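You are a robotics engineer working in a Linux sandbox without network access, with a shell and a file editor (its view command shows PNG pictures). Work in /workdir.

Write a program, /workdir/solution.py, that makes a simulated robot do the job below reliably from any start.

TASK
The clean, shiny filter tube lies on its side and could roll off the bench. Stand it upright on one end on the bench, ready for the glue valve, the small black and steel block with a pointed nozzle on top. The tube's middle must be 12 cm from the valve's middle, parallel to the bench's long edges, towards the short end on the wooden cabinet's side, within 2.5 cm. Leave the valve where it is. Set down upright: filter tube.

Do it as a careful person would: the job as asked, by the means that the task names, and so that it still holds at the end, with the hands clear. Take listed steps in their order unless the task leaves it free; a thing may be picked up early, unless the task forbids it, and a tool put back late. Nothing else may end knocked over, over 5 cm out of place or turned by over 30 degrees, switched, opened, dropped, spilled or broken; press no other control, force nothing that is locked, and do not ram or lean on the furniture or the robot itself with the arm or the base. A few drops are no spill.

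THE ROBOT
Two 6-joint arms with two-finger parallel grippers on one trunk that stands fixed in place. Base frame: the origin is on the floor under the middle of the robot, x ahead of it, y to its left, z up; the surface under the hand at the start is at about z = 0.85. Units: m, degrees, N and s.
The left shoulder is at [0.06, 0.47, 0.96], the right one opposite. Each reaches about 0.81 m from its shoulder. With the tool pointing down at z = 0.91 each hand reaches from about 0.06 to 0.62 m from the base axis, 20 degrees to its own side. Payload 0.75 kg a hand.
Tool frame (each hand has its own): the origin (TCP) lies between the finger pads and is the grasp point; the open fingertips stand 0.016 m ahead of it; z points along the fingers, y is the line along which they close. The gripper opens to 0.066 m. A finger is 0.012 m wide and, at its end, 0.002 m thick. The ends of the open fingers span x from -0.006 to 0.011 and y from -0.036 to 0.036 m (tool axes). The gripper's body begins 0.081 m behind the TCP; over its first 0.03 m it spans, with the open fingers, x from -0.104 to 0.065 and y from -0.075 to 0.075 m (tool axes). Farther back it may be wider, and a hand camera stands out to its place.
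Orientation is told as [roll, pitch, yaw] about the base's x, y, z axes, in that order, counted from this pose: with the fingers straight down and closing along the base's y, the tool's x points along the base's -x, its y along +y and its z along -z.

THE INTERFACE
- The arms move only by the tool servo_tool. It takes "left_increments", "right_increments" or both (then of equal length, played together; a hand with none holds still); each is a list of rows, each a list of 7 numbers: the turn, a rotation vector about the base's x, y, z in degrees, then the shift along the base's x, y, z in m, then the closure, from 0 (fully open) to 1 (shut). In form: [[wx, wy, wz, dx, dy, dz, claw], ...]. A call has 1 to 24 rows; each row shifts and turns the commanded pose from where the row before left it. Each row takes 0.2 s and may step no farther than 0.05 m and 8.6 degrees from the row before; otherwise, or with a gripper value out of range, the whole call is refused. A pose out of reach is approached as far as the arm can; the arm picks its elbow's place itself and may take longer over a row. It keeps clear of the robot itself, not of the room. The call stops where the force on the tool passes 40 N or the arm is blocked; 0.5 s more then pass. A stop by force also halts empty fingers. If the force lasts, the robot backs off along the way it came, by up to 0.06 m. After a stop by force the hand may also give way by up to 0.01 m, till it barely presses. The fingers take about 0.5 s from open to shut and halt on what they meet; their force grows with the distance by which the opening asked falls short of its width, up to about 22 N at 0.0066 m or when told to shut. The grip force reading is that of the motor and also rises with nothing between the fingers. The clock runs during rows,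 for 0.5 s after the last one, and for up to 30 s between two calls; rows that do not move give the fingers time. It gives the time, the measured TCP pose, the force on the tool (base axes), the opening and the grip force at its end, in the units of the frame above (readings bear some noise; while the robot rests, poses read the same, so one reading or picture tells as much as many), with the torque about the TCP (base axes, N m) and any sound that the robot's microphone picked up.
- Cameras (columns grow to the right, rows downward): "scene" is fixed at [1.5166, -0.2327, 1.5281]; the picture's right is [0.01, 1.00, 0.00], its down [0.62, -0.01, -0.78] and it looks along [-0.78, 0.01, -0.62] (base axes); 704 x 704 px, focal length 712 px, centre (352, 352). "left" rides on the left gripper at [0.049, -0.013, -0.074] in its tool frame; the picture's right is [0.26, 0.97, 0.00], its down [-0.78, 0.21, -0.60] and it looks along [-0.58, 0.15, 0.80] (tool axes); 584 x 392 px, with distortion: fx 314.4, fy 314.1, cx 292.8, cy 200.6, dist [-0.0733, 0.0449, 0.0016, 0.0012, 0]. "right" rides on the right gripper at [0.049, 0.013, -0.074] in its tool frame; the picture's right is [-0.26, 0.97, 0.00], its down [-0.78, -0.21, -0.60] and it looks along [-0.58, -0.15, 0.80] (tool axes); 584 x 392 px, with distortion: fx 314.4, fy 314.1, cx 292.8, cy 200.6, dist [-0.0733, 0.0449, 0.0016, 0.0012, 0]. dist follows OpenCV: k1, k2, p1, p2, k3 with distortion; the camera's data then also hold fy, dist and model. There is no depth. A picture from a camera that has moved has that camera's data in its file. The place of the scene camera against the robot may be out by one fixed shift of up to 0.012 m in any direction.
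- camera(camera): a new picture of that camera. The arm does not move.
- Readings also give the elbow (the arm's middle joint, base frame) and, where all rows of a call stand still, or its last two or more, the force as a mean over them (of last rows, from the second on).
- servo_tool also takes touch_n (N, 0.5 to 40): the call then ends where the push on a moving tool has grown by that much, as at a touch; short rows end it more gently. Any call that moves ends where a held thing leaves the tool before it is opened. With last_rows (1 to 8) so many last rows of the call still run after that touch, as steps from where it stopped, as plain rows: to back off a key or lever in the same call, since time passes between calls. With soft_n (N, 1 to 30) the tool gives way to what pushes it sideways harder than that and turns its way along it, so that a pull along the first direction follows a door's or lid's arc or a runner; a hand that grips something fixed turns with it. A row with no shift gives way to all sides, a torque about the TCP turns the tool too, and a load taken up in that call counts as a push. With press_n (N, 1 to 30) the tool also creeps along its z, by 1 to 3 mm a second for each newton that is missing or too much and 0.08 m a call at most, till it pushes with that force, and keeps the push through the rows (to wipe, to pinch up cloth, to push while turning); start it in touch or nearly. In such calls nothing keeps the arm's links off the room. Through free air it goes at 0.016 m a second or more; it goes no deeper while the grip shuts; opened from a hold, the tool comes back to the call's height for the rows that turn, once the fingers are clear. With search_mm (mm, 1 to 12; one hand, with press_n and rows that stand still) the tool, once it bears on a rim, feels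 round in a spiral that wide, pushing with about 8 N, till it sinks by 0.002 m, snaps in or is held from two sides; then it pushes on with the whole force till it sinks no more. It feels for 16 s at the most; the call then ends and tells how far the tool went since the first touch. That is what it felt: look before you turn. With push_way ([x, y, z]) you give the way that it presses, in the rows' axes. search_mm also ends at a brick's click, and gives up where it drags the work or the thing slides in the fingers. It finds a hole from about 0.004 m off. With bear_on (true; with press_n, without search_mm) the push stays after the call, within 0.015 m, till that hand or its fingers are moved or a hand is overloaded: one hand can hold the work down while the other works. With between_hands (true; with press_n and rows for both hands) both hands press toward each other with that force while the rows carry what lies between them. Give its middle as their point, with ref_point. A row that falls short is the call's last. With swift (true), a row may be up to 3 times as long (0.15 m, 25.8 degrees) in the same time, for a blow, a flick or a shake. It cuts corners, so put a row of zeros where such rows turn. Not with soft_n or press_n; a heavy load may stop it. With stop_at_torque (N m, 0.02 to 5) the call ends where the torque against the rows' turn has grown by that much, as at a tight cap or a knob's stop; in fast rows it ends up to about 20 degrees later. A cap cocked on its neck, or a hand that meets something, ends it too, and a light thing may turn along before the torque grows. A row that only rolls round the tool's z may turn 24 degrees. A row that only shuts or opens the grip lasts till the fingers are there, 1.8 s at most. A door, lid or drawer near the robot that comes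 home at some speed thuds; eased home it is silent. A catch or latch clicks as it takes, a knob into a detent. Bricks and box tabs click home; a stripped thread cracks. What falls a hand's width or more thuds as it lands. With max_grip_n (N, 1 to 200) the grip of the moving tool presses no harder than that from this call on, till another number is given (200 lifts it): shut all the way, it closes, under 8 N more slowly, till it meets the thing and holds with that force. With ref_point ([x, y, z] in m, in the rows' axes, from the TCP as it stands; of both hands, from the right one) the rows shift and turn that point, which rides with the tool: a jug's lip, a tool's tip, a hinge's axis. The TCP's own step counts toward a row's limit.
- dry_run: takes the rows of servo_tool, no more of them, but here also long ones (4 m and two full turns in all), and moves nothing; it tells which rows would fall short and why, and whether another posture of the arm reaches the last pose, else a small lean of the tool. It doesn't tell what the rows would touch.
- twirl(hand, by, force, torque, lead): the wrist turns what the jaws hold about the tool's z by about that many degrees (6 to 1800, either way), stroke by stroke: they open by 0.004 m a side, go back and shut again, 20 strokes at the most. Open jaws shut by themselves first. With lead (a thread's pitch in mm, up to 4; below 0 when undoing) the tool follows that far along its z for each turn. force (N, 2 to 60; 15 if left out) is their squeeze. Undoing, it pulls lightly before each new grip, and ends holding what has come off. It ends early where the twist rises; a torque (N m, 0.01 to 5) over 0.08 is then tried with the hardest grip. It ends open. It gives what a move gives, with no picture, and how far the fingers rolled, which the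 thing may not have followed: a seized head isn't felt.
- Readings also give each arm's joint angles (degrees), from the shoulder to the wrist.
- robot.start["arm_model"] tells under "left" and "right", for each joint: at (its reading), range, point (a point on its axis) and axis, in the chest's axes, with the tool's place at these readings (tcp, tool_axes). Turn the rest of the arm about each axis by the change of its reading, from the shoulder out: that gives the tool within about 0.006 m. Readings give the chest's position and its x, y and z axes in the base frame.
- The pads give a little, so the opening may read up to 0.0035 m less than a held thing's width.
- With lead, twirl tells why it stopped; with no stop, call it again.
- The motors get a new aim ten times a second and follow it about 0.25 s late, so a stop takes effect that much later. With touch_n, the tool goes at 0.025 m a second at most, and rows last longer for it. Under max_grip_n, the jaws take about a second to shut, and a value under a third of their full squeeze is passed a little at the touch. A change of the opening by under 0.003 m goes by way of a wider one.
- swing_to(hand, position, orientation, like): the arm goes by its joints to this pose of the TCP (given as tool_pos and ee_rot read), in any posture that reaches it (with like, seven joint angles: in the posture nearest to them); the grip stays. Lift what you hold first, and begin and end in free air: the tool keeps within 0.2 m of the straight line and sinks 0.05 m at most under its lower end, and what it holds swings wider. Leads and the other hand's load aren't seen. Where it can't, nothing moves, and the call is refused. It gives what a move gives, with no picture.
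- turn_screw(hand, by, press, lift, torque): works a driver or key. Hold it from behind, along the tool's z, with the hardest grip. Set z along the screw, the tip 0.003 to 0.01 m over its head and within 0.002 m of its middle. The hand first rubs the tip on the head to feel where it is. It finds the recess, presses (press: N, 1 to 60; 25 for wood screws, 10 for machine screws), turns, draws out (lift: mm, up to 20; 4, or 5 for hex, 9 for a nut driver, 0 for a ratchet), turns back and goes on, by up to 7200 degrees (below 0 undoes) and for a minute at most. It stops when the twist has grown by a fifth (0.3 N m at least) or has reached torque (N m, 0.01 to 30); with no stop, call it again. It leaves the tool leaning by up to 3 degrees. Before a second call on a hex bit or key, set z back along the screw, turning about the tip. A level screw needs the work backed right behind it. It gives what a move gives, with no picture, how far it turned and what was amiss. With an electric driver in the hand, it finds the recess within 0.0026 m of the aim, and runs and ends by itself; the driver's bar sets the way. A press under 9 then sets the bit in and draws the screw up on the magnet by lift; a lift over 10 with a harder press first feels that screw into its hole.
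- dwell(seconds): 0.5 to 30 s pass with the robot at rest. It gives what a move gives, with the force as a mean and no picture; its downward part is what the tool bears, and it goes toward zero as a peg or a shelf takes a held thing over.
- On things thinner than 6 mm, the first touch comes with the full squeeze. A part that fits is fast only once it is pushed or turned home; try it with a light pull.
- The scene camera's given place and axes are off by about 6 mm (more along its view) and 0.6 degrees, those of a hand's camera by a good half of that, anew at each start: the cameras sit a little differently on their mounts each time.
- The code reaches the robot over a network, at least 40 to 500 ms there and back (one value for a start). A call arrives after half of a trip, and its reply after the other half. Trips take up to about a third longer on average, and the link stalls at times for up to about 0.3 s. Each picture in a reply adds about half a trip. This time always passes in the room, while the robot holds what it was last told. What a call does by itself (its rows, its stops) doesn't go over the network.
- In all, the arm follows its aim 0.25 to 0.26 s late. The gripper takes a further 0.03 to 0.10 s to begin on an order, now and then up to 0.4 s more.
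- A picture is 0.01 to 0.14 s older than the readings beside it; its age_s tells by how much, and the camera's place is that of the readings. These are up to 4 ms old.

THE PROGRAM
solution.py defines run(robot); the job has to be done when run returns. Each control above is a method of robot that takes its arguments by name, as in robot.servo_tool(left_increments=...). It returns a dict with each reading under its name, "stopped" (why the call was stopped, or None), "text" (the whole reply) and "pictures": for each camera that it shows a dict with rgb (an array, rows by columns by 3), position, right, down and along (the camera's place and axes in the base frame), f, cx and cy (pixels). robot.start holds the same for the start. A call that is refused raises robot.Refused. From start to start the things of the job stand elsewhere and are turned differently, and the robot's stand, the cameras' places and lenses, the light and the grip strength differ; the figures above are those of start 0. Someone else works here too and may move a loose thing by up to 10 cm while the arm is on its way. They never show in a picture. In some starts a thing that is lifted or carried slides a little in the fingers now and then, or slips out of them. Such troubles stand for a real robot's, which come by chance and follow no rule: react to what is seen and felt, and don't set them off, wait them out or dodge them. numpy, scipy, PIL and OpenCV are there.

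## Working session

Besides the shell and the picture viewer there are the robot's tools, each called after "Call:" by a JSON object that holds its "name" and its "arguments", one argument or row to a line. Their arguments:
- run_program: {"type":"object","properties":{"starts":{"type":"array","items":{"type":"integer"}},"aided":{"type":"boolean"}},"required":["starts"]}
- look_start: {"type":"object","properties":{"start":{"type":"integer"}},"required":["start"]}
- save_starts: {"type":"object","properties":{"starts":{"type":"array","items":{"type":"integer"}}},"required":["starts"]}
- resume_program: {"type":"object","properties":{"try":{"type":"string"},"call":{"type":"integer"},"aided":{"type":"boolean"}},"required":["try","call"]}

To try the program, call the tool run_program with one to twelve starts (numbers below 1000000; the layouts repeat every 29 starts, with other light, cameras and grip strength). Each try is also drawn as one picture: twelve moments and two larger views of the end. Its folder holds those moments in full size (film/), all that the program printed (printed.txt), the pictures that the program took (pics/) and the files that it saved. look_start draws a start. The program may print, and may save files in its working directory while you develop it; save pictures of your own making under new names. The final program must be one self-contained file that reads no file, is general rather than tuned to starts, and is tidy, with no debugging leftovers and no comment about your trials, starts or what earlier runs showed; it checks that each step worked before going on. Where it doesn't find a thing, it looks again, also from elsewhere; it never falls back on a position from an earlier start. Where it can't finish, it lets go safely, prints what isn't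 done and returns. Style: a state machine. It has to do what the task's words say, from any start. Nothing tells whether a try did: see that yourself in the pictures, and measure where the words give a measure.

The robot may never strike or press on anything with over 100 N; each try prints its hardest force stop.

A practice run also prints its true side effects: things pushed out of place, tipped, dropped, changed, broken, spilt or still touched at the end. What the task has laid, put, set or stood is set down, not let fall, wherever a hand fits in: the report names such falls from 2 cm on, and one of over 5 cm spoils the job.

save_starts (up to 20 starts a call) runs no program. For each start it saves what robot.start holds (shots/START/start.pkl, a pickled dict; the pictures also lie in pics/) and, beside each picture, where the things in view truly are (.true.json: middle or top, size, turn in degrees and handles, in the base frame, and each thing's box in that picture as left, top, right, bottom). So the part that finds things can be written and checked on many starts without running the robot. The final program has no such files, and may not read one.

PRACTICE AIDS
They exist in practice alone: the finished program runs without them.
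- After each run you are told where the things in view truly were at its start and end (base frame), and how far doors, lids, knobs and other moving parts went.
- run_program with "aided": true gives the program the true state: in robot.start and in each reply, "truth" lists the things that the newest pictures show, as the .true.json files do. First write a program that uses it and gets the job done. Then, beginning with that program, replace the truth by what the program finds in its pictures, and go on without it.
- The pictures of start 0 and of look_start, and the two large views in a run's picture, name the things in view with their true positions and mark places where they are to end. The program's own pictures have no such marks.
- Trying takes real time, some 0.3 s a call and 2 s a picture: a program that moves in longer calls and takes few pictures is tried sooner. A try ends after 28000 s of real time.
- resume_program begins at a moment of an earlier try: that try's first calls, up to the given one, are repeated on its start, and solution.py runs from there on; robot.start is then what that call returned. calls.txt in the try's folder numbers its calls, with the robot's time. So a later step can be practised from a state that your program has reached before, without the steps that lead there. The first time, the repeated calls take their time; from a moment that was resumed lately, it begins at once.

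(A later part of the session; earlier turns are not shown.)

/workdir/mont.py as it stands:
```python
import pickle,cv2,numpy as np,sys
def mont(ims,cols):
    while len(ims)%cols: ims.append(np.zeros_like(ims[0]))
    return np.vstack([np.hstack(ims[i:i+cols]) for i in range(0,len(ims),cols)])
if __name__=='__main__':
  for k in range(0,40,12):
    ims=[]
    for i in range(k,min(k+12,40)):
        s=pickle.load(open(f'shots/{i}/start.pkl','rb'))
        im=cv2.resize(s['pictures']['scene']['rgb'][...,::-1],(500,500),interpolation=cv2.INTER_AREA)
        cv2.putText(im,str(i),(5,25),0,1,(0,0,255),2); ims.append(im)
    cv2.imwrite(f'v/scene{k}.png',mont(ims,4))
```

View /workdir/v/scene0.png

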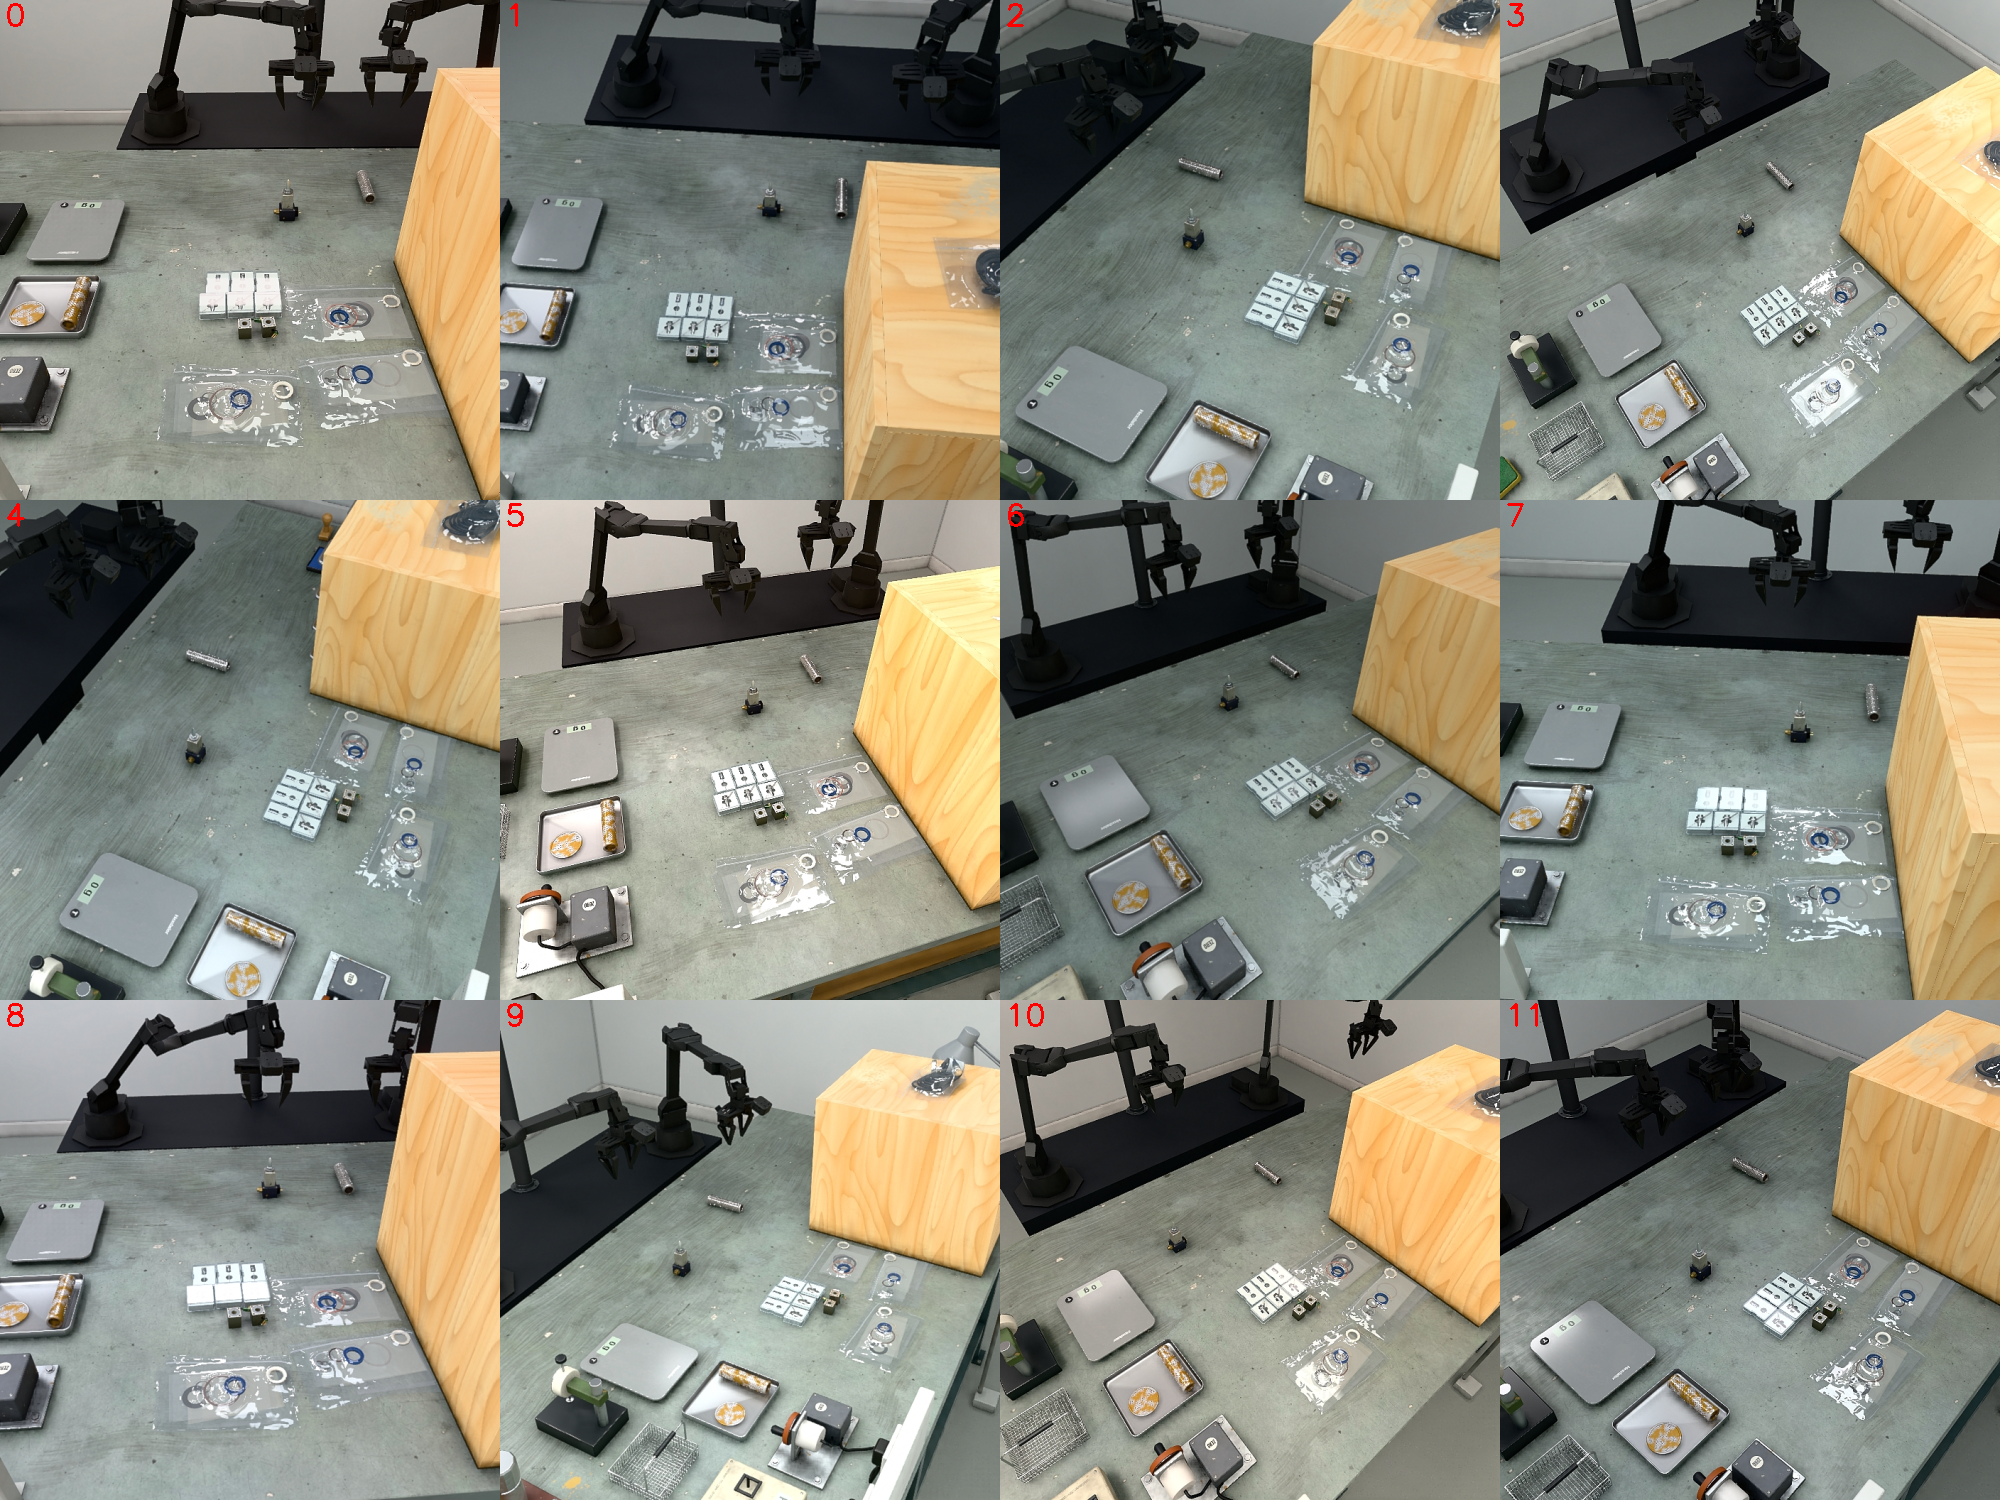

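View /workdir/v/scene12.png

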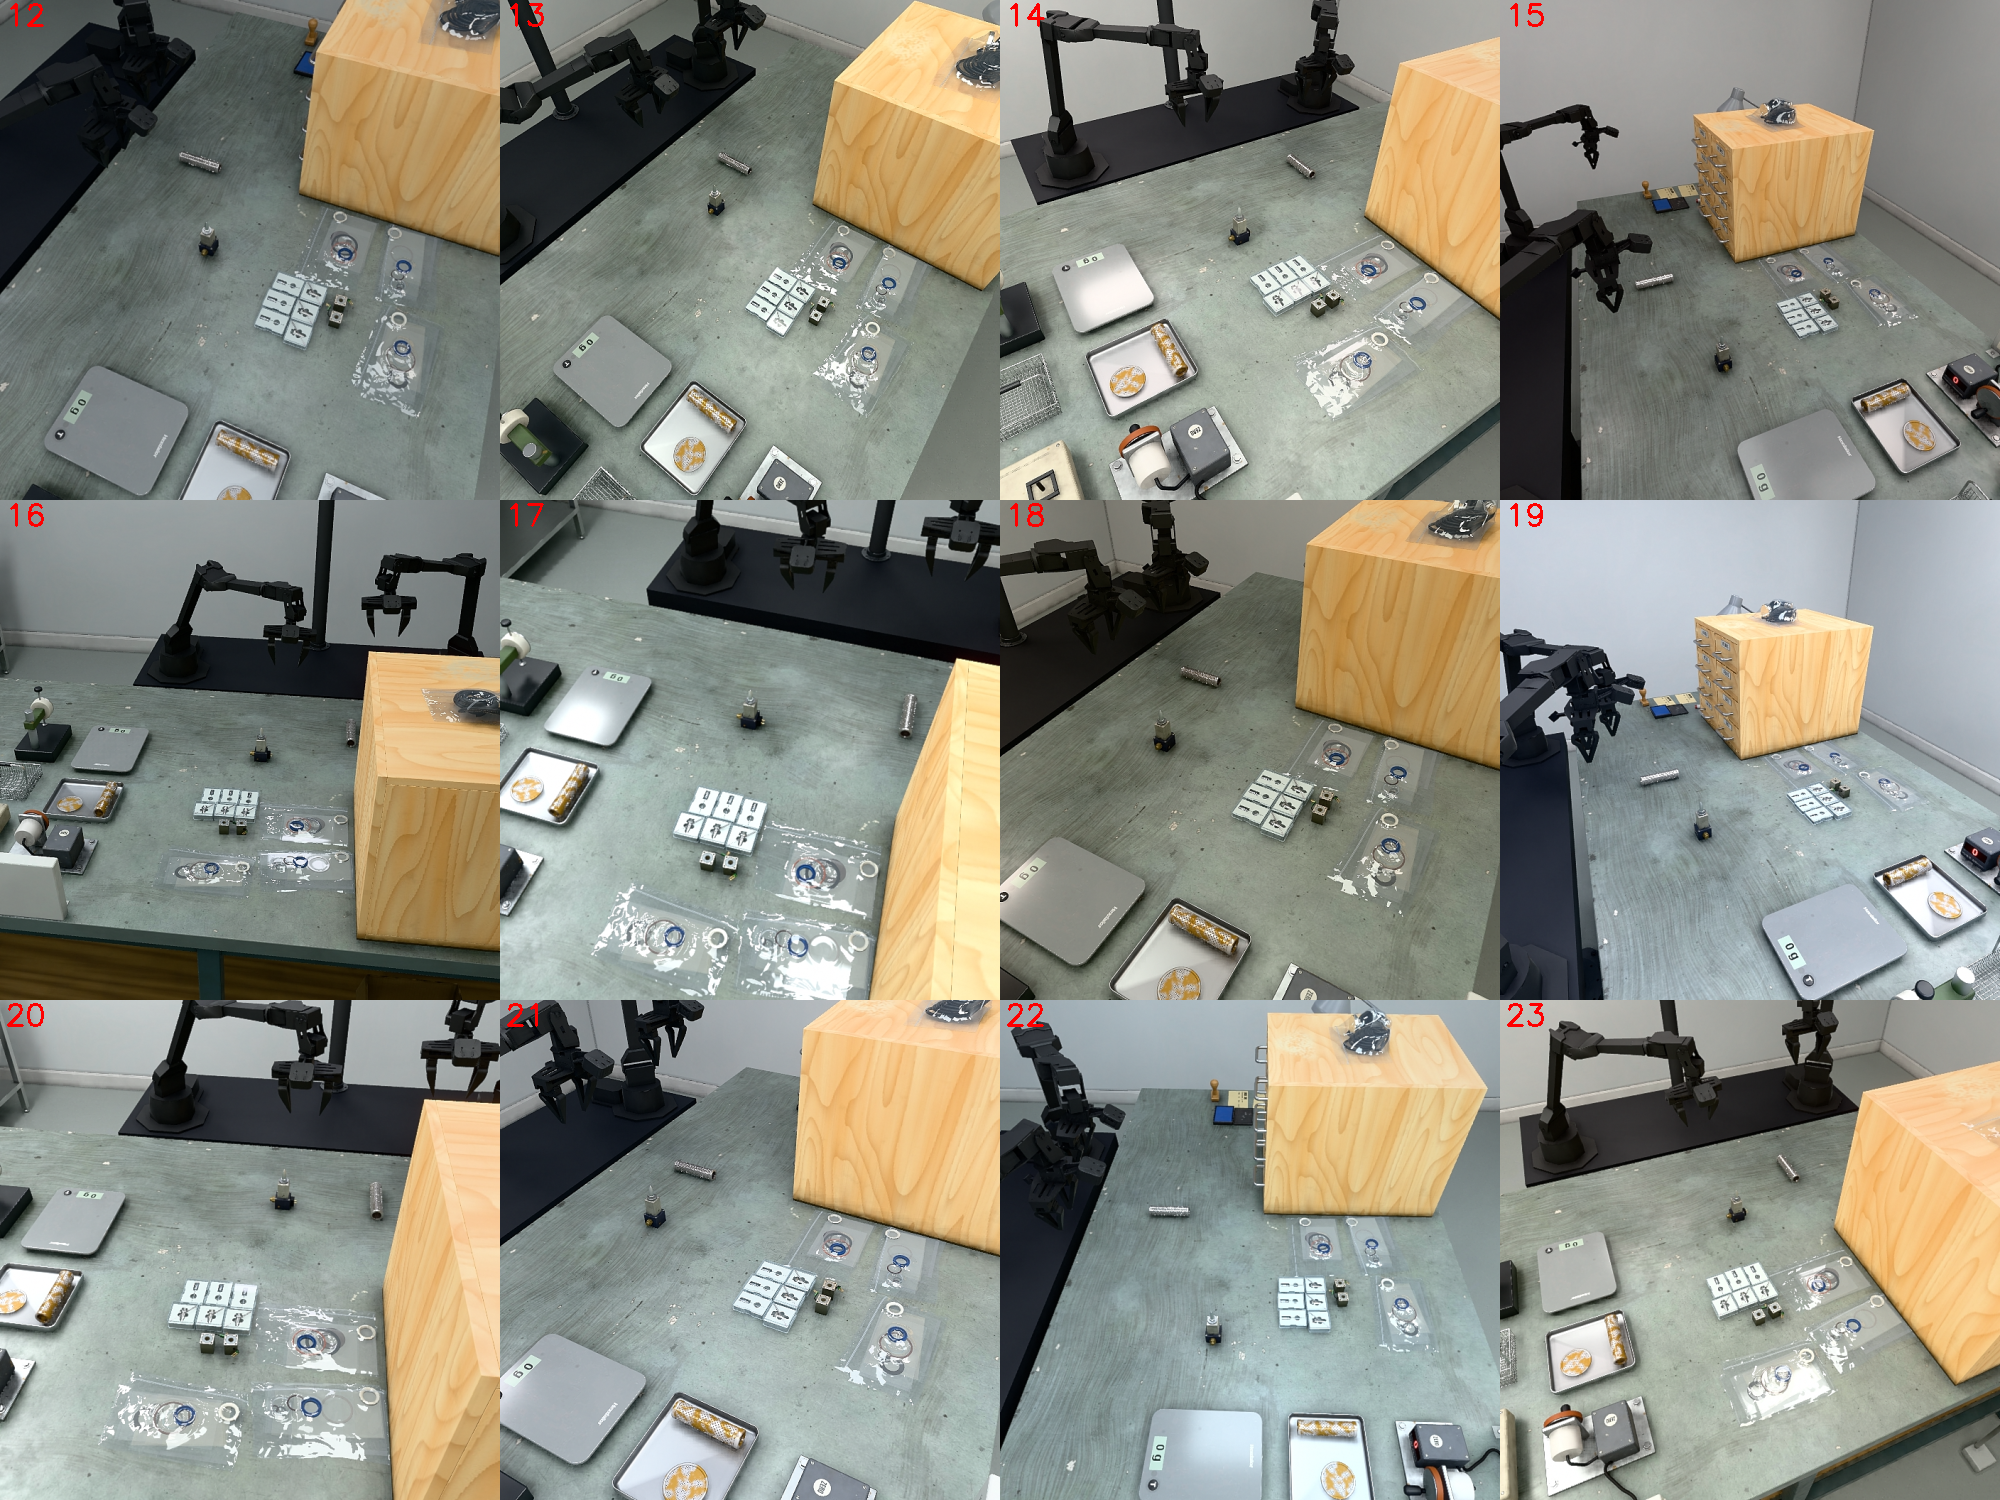

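View /workdir/v/scene24.png

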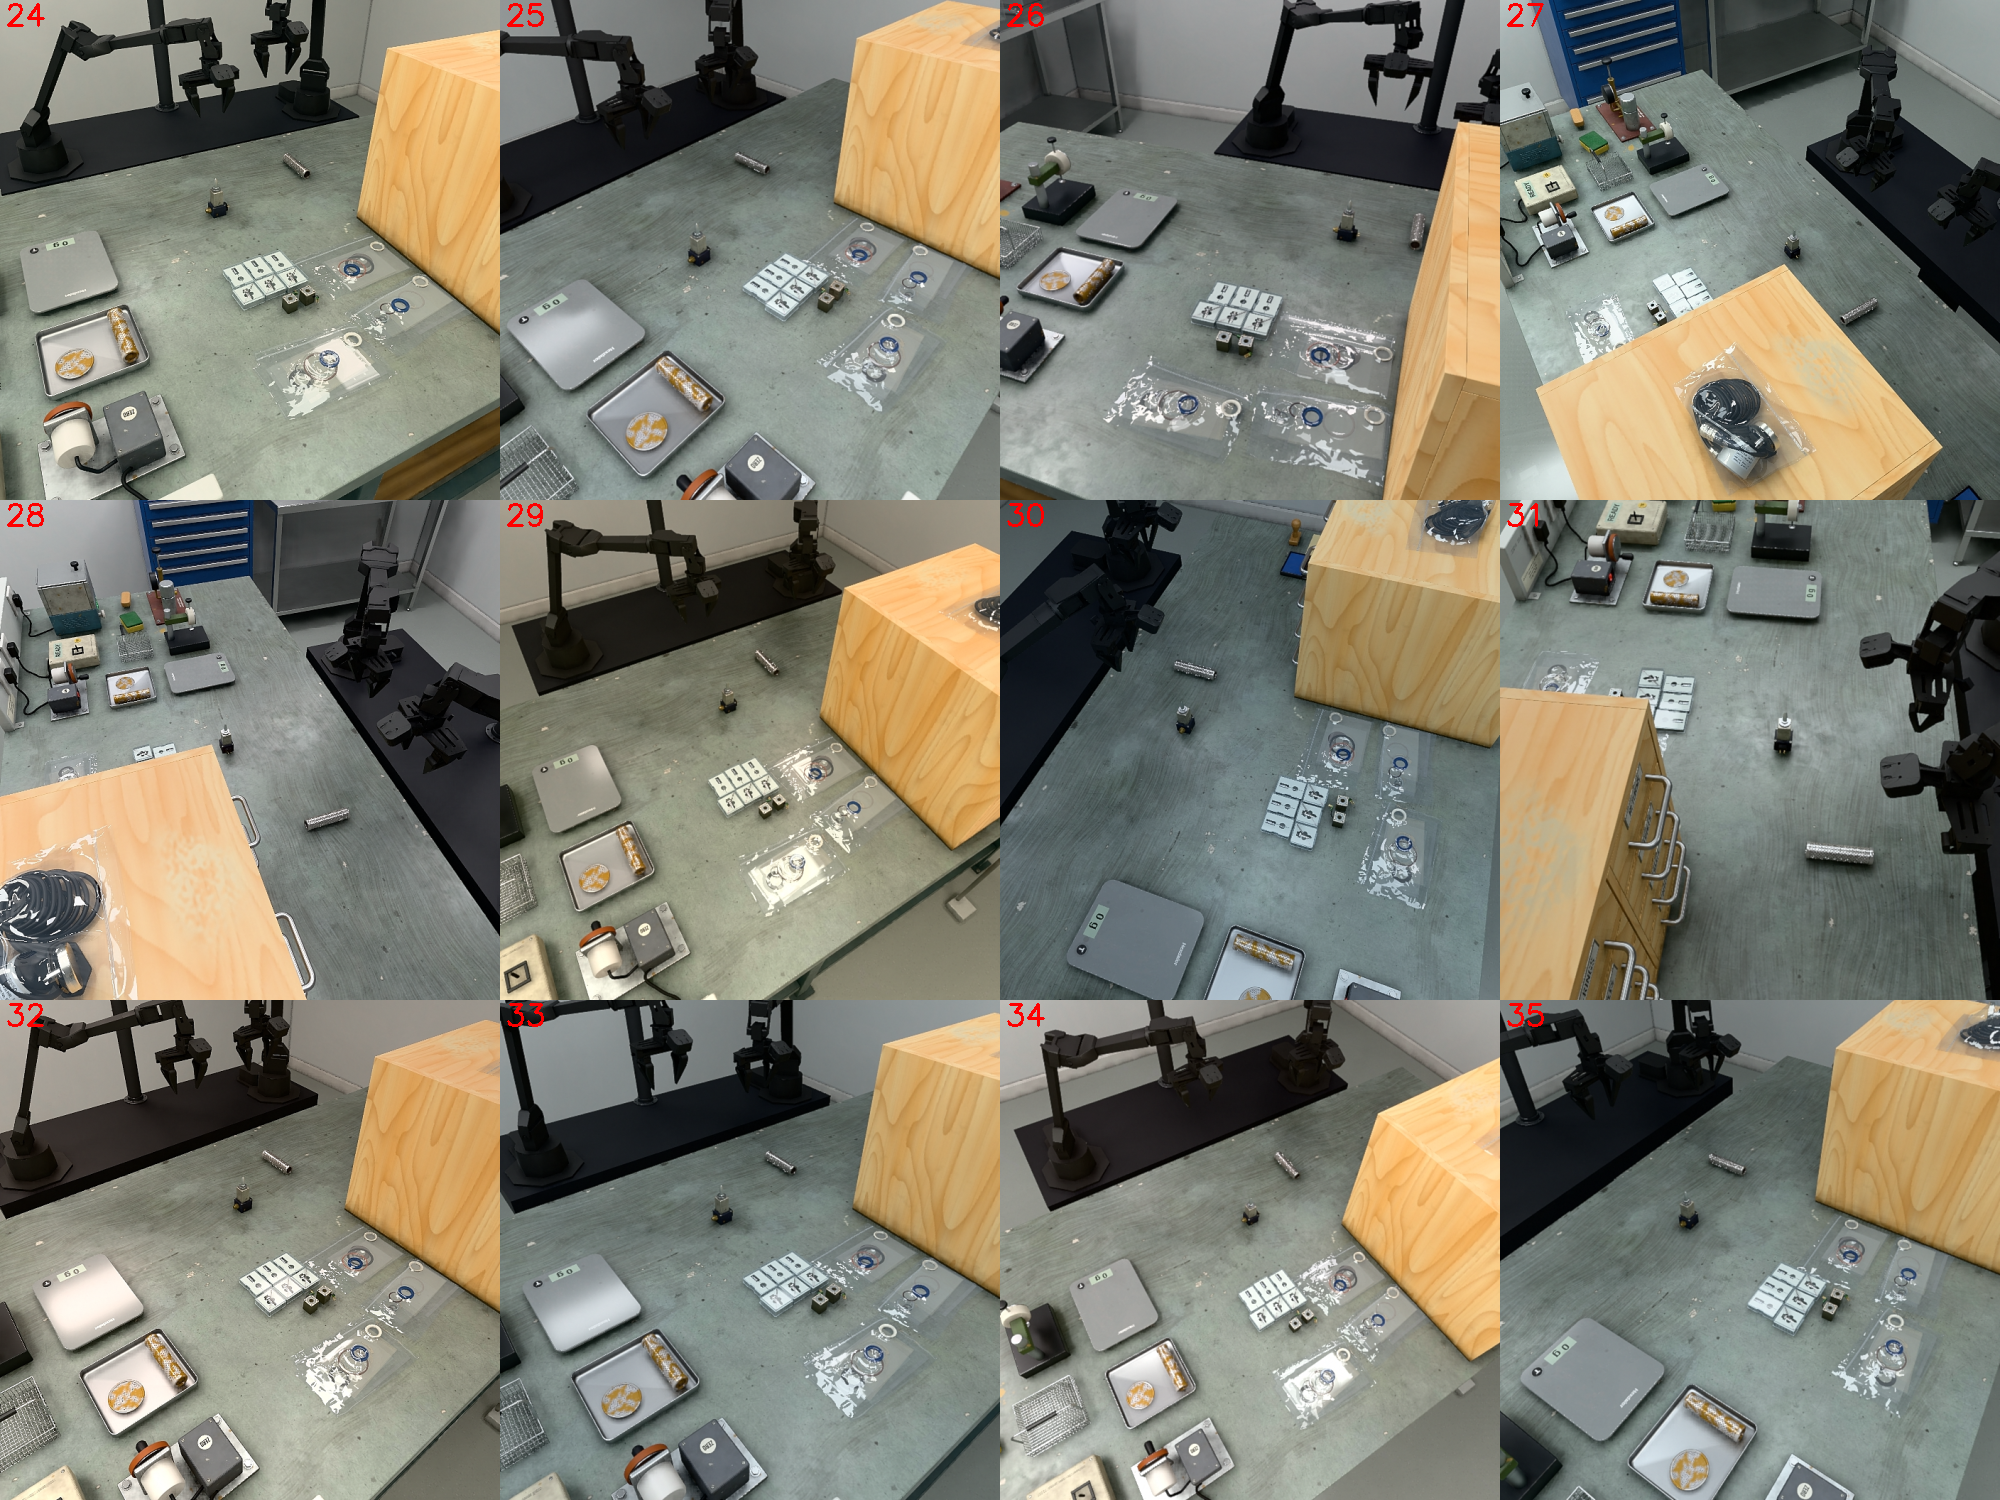

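```bash
cd /workdir; cat > m2.py <<'E'
import pickle,cv2,numpy as np
from mont import mont
ims=[]
for i in range(40):
    s=pickle.load(open(f'shots/{i}/start.pkl','rb'))
    print(i,s['left_tool_pos'],s['left_ee_rot'],s['right_tool_pos'],s['right_ee_rot'],s['chest position'],s['arm_model']['left']['point'][1],s['pictures']['left']['f'],s['pictures']['left']['rgb'].shape)
    if i<10:
      for c in ('right','left'):
        im=cv2.resize(s['pictures'][c]['rgb'][...,::-1],(480,322),interpolation=cv2.INTER_AREA)
        cv2.putText(im,str(i)+c,(5,25),0,1,(0,0,255),2); ims.append(im)
cv2.imwrite('v/hands.png',mont(ims,4))
E
python3 m2.py; cat shots/9/pics/000_left.true.json shots/10/pics/000_left.true.json
```

```text
0 [0.3308, 0.1275, 1.0356] [0.5, 0.4, -0.1] [0.3402, -0.0984, 1.0345] [-0.7, 0.4, 0.0] [-0.0001, 0.0001, 0.96] [0.06, 0.47, 0.0] 314.4 (392, 584, 3)
1 [0.3501, 0.2728, 1.0887] [0.4, 0.5, -0.1] [0.2868, -0.0417, 1.0615] [-0.7, 0.4, 0.2] [-0.0, -0.0, 0.9598] [0.06, 0.47, 0.0] 314.4 (392, 584, 3)
2 [0.3088, 0.1737, 1.058] [0.5, 0.3, 0.0] [0.3411, -0.0952, 1.0344] [-0.7, 0.4, 0.1] [0.0001, -0.0, 0.9598] [0.06, 0.47, 0.0] 314.4 (392, 584, 3)
3 [0.2847, 0.2116, 1.1416] [0.4, 0.3, -0.1] [0.3432, -0.0864, 1.0342] [-0.6, 0.5, 0.0] [-0.0001, 0.0, 0.9599] [0.06, 0.47, 0.0] 314.4 (392, 584, 3)
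4 [0.3205, 0.1517, 1.0354] [0.5, 0.3, -0.1] [0.2728, -0.0984, 1.0903] [-0.7, 0.4, 0.0] [-0.0001, 0.0, 0.9601] [0.06, 0.47, 0.0] 314.4 (392, 584, 3)
5 [0.3064, 0.178, 1.1122] [0.5, 0.5, -0.1] [0.3406, -0.096, 1.0343] [-0.7, 0.4, 0.0] [0.0002, 0.0002, 0.96] [0.06, 0.47, 0.0] 314.4 (392, 584, 3)
6 [0.2927, 0.2006, 1.1005] [0.5, 0.4, 0.0] [0.2688, -0.1084, 1.0724] [-0.6, 0.4, 0.1] [-0.0, 0.0001, 0.96] [0.06, 0.47, 0.0] 314.4 (392, 584, 3)
7 [0.2993, 0.1902, 1.1134] [0.4, 0.4, 0.0] [0.3383, -0.1039, 1.0351] [-0.6, 0.3, 0.0] [0.0, 0.0001, 0.96] [0.06, 0.47, 0.0] 314.4 (392, 584, 3)
8 [0.3782, 0.2758, 1.036] [0.3, 0.5, -0.1] [0.3537, -0.0245, 1.0334] [-0.7, 0.4, 0.0] [-0.0002, 0.0001, 0.9601] [0.06, 0.47, 0.0] 314.4 (392, 584, 3)
9 [0.4231, 0.2812, 1.0358] [0.2, 0.6, -0.1] [0.2762, -0.0874, 1.0611] [-0.4, 0.4, 0.1] [0.0, -0.0, 0.9599] [0.06, 0.47, 0.0] 314.4 (392, 584, 3)
10 [0.3378, 0.7059, 1.0567] [-1.2, 1.7, 0.1] [0.2707, -0.105, 1.0894] [-0.4, 0.3, 0.0] [-0.0001, 0.0, 0.9598] [0.06, 0.47, 0.0] 314.4 (392, 584, 3)
11 [0.3191, 0.1534, 1.0356] [0.5, 0.3, 0.0] [0.3345, -0.1167, 1.0355] [-0.5, 0.4, 0.1] [0.0, -0.0, 0.96] [0.06, 0.47, 0.0] 314.4 (392, 584, 3)
12 [0.3198, 0.1533, 1.0357] [0.5, 0.4, 0.0] [0.3471, -0.0697, 1.0335] [-0.7, 0.6, 0.1] [0.0001, 0.0001, 0.96] [0.06, 0.47, 0.0] 314.4 (392, 584, 3)
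13 [0.3297, 0.2586, 1.1222] [0.5, 0.5, 0.0] [0.2876, -0.038, 1.0654] [-0.7, 0.4, 0.1] [-0.0001, -0.0, 0.9599] [0.06, 0.47, 0.0] 314.4 (392, 584, 3)
14 [0.3601, 0.2124, 1.036] [0.3, 0.5, -0.1] [0.3169, -0.1573, 1.0355] [-0.5, 0.5, 0.0] [-0.0001, 0.0, 0.9599] [0.06, 0.47, 0.0] 314.4 (392, 584, 3)
15 [0.3314, 0.7134, 1.0623] [-1.3, 1.7, 0.1] [0.3278, -0.1329, 1.0354] [-0.4, 0.5, 0.1] [-0.0002, -0.0001, 0.9601] [0.06, 0.47, 0.0] 314.4 (392, 584, 3)
16 [0.296, 0.1955, 1.1231] [0.6, 0.4, 0.0] [0.3442, -0.0806, 1.0338] [-0.6, 0.6, 0.1] [-0.0001, 0.0001, 0.96] [0.06, 0.47, 0.0] 314.4 (392, 584, 3)
17 [0.3039, 0.182, 1.11] [0.5, 0.3, -0.1] [0.3372, -0.1093, 1.0351] [-0.6, 0.4, 0.0] [-0.0, 0.0001, 0.9599] [0.06, 0.47, 0.0] 314.4 (392, 584, 3)
18 [0.3384, 0.1062, 1.0342] [0.6, 0.2, 0.0] [0.331, -0.1257, 1.0347] [-0.6, 0.4, 0.1] [-0.0001, -0.0, 0.9599] [0.06, 0.47, 0.0] 314.4 (392, 584, 3)
19 [0.3326, 0.1217, 1.0353] [0.6, 0.4, -0.1] [0.2663, -0.1153, 1.0911] [-0.5, 0.3, 0.1] [-0.0, -0.0001, 0.96] [0.06, 0.47, 0.0] 314.4 (392, 584, 3)
20 [0.34, 0.2447, 1.0964] [0.4, 0.4, -0.1] [0.3478, -0.0659, 1.0334] [-0.7, 0.5, 0.1] [0.0, -0.0, 0.9598] [0.06, 0.47, 0.0] 314.4 (392, 584, 3)
21 [0.3316, 0.2562, 1.1157] [0.4, 0.5, 0.0] [0.2878, -0.0364, 1.0822] [-0.7, 0.3, 0.1] [-0.0001, 0.0001, 0.9601] [0.06, 0.47, 0.0] 314.4 (392, 584, 3)
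22 [0.2658, 0.1164, 1.0866] [0.5, 0.3, -0.1] [0.2803, -0.0747, 1.0812] [-0.6, 0.3, 0.0] [0.0001, -0.0, 0.9602] [0.06, 0.47, 0.0] 314.4 (392, 584, 3)
23 [0.3139, 0.2772, 1.1384] [0.3, 0.4, 0.0] [0.3449, -0.0813, 1.0342] [-0.6, 0.3, 0.0] [0.0001, 0.0001, 0.9598] [0.06, 0.47, 0.0] 314.4 (392, 584, 3)
24 [0.3085, 0.175, 1.0933] [0.5, 0.4, -0.1] [0.3508, -0.0489, 1.0334] [-0.8, 0.5, 0.0] [-0.0001, -0.0002, 0.9602] [0.06, 0.47, 0.0] 314.4 (392, 584, 3)
25 [0.3341, 0.1185, 1.0344] [0.7, 0.5, 0.0] [0.3708, -0.194, 1.0353] [-0.5, 0.4, 0.1] [0.0002, -0.0, 0.96] [0.06, 0.47, 0.0] 314.4 (392, 584, 3)
26 [0.3357, 0.1148, 1.0349] [0.6, 0.4, 0.0] [0.2747, -0.093, 1.0964] [-0.5, 0.3, 0.1] [0.0001, 0.0, 0.9601] [0.06, 0.47, 0.0] 314.4 (392, 584, 3)
27 [0.2671, 0.1134, 1.0863] [0.5, 0.3, 0.0] [0.3144, -0.1622, 1.0709] [-0.4, 0.4, 0.1] [0.0, 0.0, 0.9599] [0.06, 0.47, 0.0] 314.4 (392, 584, 3)
28 [0.3116, 0.1701, 1.1129] [0.6, 0.4, -0.1] [0.2697, -0.1077, 1.0664] [-0.5, 0.3, 0.1] [-0.0001, -0.0002, 0.9599] [0.06, 0.47, 0.0] 314.4 (392, 584, 3)
29 [0.3921, 0.2393, 1.0362] [0.4, 0.4, -0.1] [0.3353, -0.1125, 1.0349] [-0.6, 0.3, 0.1] [0.0001, 0.0001, 0.9599] [0.06, 0.47, 0.0] 314.4 (392, 584, 3)
30 [0.2858, 0.2098, 1.1132] [0.5, 0.3, -0.1] [0.3517, -0.0373, 1.0335] [-0.7, 0.6, 0.1] [0.0002, -0.0, 0.96] [0.06, 0.47, 0.0] 314.4 (392, 584, 3)
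31 [0.319, 0.1551, 1.0564] [0.4, 0.4, 0.0] [0.3454, -0.0763, 1.0338] [-0.7, 0.4, 0.1] [-0.0001, -0.0, 0.96] [0.06, 0.47, 0.0] 314.4 (392, 584, 3)
32 [0.3034, 0.1834, 1.0879] [0.4, 0.3, -0.2] [0.2846, -0.0547, 1.0693] [-0.7, 0.4, 0.1] [-0.0, -0.0, 0.96] [0.06, 0.47, 0.0] 314.4 (392, 584, 3)
33 [0.339, 0.1049, 1.0344] [0.6, 0.4, 0.0] [0.3083, -0.1744, 1.0994] [-0.5, 0.4, 0.2] [-0.0, -0.0002, 0.9601] [0.06, 0.47, 0.0] 314.4 (392, 584, 3)
34 [0.3339, 0.252, 1.0693] [0.4, 0.6, 0.0] [0.2736, -0.0966, 1.0869] [-0.5, 0.2, 0.0] [0.0, 0.0, 0.9599] [0.06, 0.47, 0.0] 314.4 (392, 584, 3)
35 [0.3606, 0.213, 1.036] [0.4, 0.3, 0.0] [0.2762, -0.0885, 1.0634] [-0.6, 0.4, 0.1] [-0.0001, -0.0, 0.9601] [0.06, 0.47, 0.0] 314.4 (392, 584, 3)
36 [0.4389, 0.3312, 1.0357] [0.3, 0.6, -0.1] [0.3432, -0.0865, 1.0345] [-0.6, 0.4, 0.0] [-0.0, -0.0001, 0.9599] [0.06, 0.47, 0.0] 314.4 (392, 584, 3)
37 [0.332, 0.2552, 1.1033] [0.3, 0.4, 0.0] [0.3493, -0.0584, 1.034] [-0.6, 0.5, 0.1] [0.0001, 0.0, 0.9601] [0.06, 0.47, 0.0] 314.4 (392, 584, 3)
38 [0.3843, 0.2559, 1.0358] [0.3, 0.6, -0.1] [0.2849, -0.0557, 1.0959] [-0.5, 0.4, 0.1] [0.0001, 0.0, 0.9599] [0.06, 0.47, 0.0] 314.4 (392, 584, 3)
39 [0.3381, 0.7063, 1.0769] [-1.2, 1.7, 0.1] [0.3698, -0.1949, 1.0356] [-0.5, 0.5, 0.1] [-0.0, -0.0001, 0.96] [0.06, 0.47, 0.0] 314.4 (392, 584, 3)
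{"time_s": 0.0, "things": [{"name": "filter screen", "centre": [0.443, 0.17, 0.864], "size": [0.029, 0.029, 0.114], "yaw": -90.0, "tilt": 90, "foot_top_z": [0.847, 0.881], "box": [118, -1, 167, 116]}, {"name": "bench middle", "top": [0.8, -0.08, 0.85], "size": [0.5, 0.66], "yaw": -90.0}, {"name": "glue valve nozzle", "centre": [0.505, -0.165, 0.935], "size": [0.015, 0.013, 0.032], "yaw": -90.0, "tilt": 0, "foot_top_z": [0.918, 0.951]}, {"name": "glue valve", "centre": [0.505, -0.164, 0.886], "size": [0.062, 0.035, 0.073], "yaw": -90.0, "tilt": 0, "foot_top_z": [0.85, 0.923]}, {"name": "seals drawer", "centre": [0.815, 0.289, 0.987], "handles": [[0.686, 0.288, 0.997]], "moves": "slides", "axis": [-1.0, -0.01, 0.0], "now": 0.0, "shut_open": [0.0, 0.19], "box": [142, 359, 330, 404]}, {"name": "discs drawer", "centre": [0.815, 0.289, 0.896], "handles": [[0.686, 0.288, 0.906]], "moves": "slides", "axis": [-1.0, -0.01, 0.0], "now": 0.0, "shut_open": [0.0, 0.19], "box": [158, 287, 328, 375]}, {"name": "coils drawer", "centre": [0.813, 0.489, 0.987], "handles": [[0.684, 0.488, 0.997]], "moves": "slides", "axis": [-1.0, -0.01, 0.0], "now": 0.0, "shut_open": [0.0, 0.19], "box": [341, 376, 416, 404]}]}{"time_s": 0.0, "things": [{"name": "filter screen", "centre": [0.493, 0.12, 0.864], "size": [0.029, 0.029, 0.114], "yaw": -90.0, "tilt": 90, "foot_top_z": [0.847, 0.881]}, {"name": "bench middle", "top": [0.85, -0.13, 0.85], "size": [0.5, 0.66], "yaw": -90.0}, {"name": "rubber stamp", "centre": [0.57, 0.78, 0.889], "size": [0.062, 0.032, 0.078], "yaw": -85.0, "tilt": 0, "foot_top_z": [0.85, 0.928], "handles": [[0.57, 0.78, 0.911]], "box": [281, 263, 336, 331]}, {"name": "ink pad", "centre": [0.65, 0.645, 0.858], "size": [0.11, 0.144, 0.016], "yaw": -90.0, "tilt": 0, "foot_top_z": [0.85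, 0.866], "box": [147, 242, 243, 334]}, {"name": "stock card", "centre": [0.66, 0.775, 0.85], "corners": [[0.7, 0.713, 0.85], [0.696, 0.84, 0.85], [0.62, 0.837, 0.85], [0.624, 0.71, 0.85]], "top_z": 0.85, "own_corners": [[0.62, 0.837, 0.85], [0.624, 0.71, 0.85], [0.7, 0.713, 0.85], [0.696, 0.84, 0.85]], "lies_open": 1.0, "box": [236, 289, 337, 340]}, {"name": "glue valve nozzle", "centre": [0.579, -0.288, 0.935], "size": [0.015, 0.013, 0.032], "yaw": -90.0, "tilt": 0, "foot_top_z": [0.918, 0.951]}, {"name": "glue valve", "centre": [0.579, -0.287, 0.886], "size": [0.062, 0.035, 0.073], "yaw": -90.0, "tilt": 0, "foot_top_z": [0.85, 0.923]}]}
```

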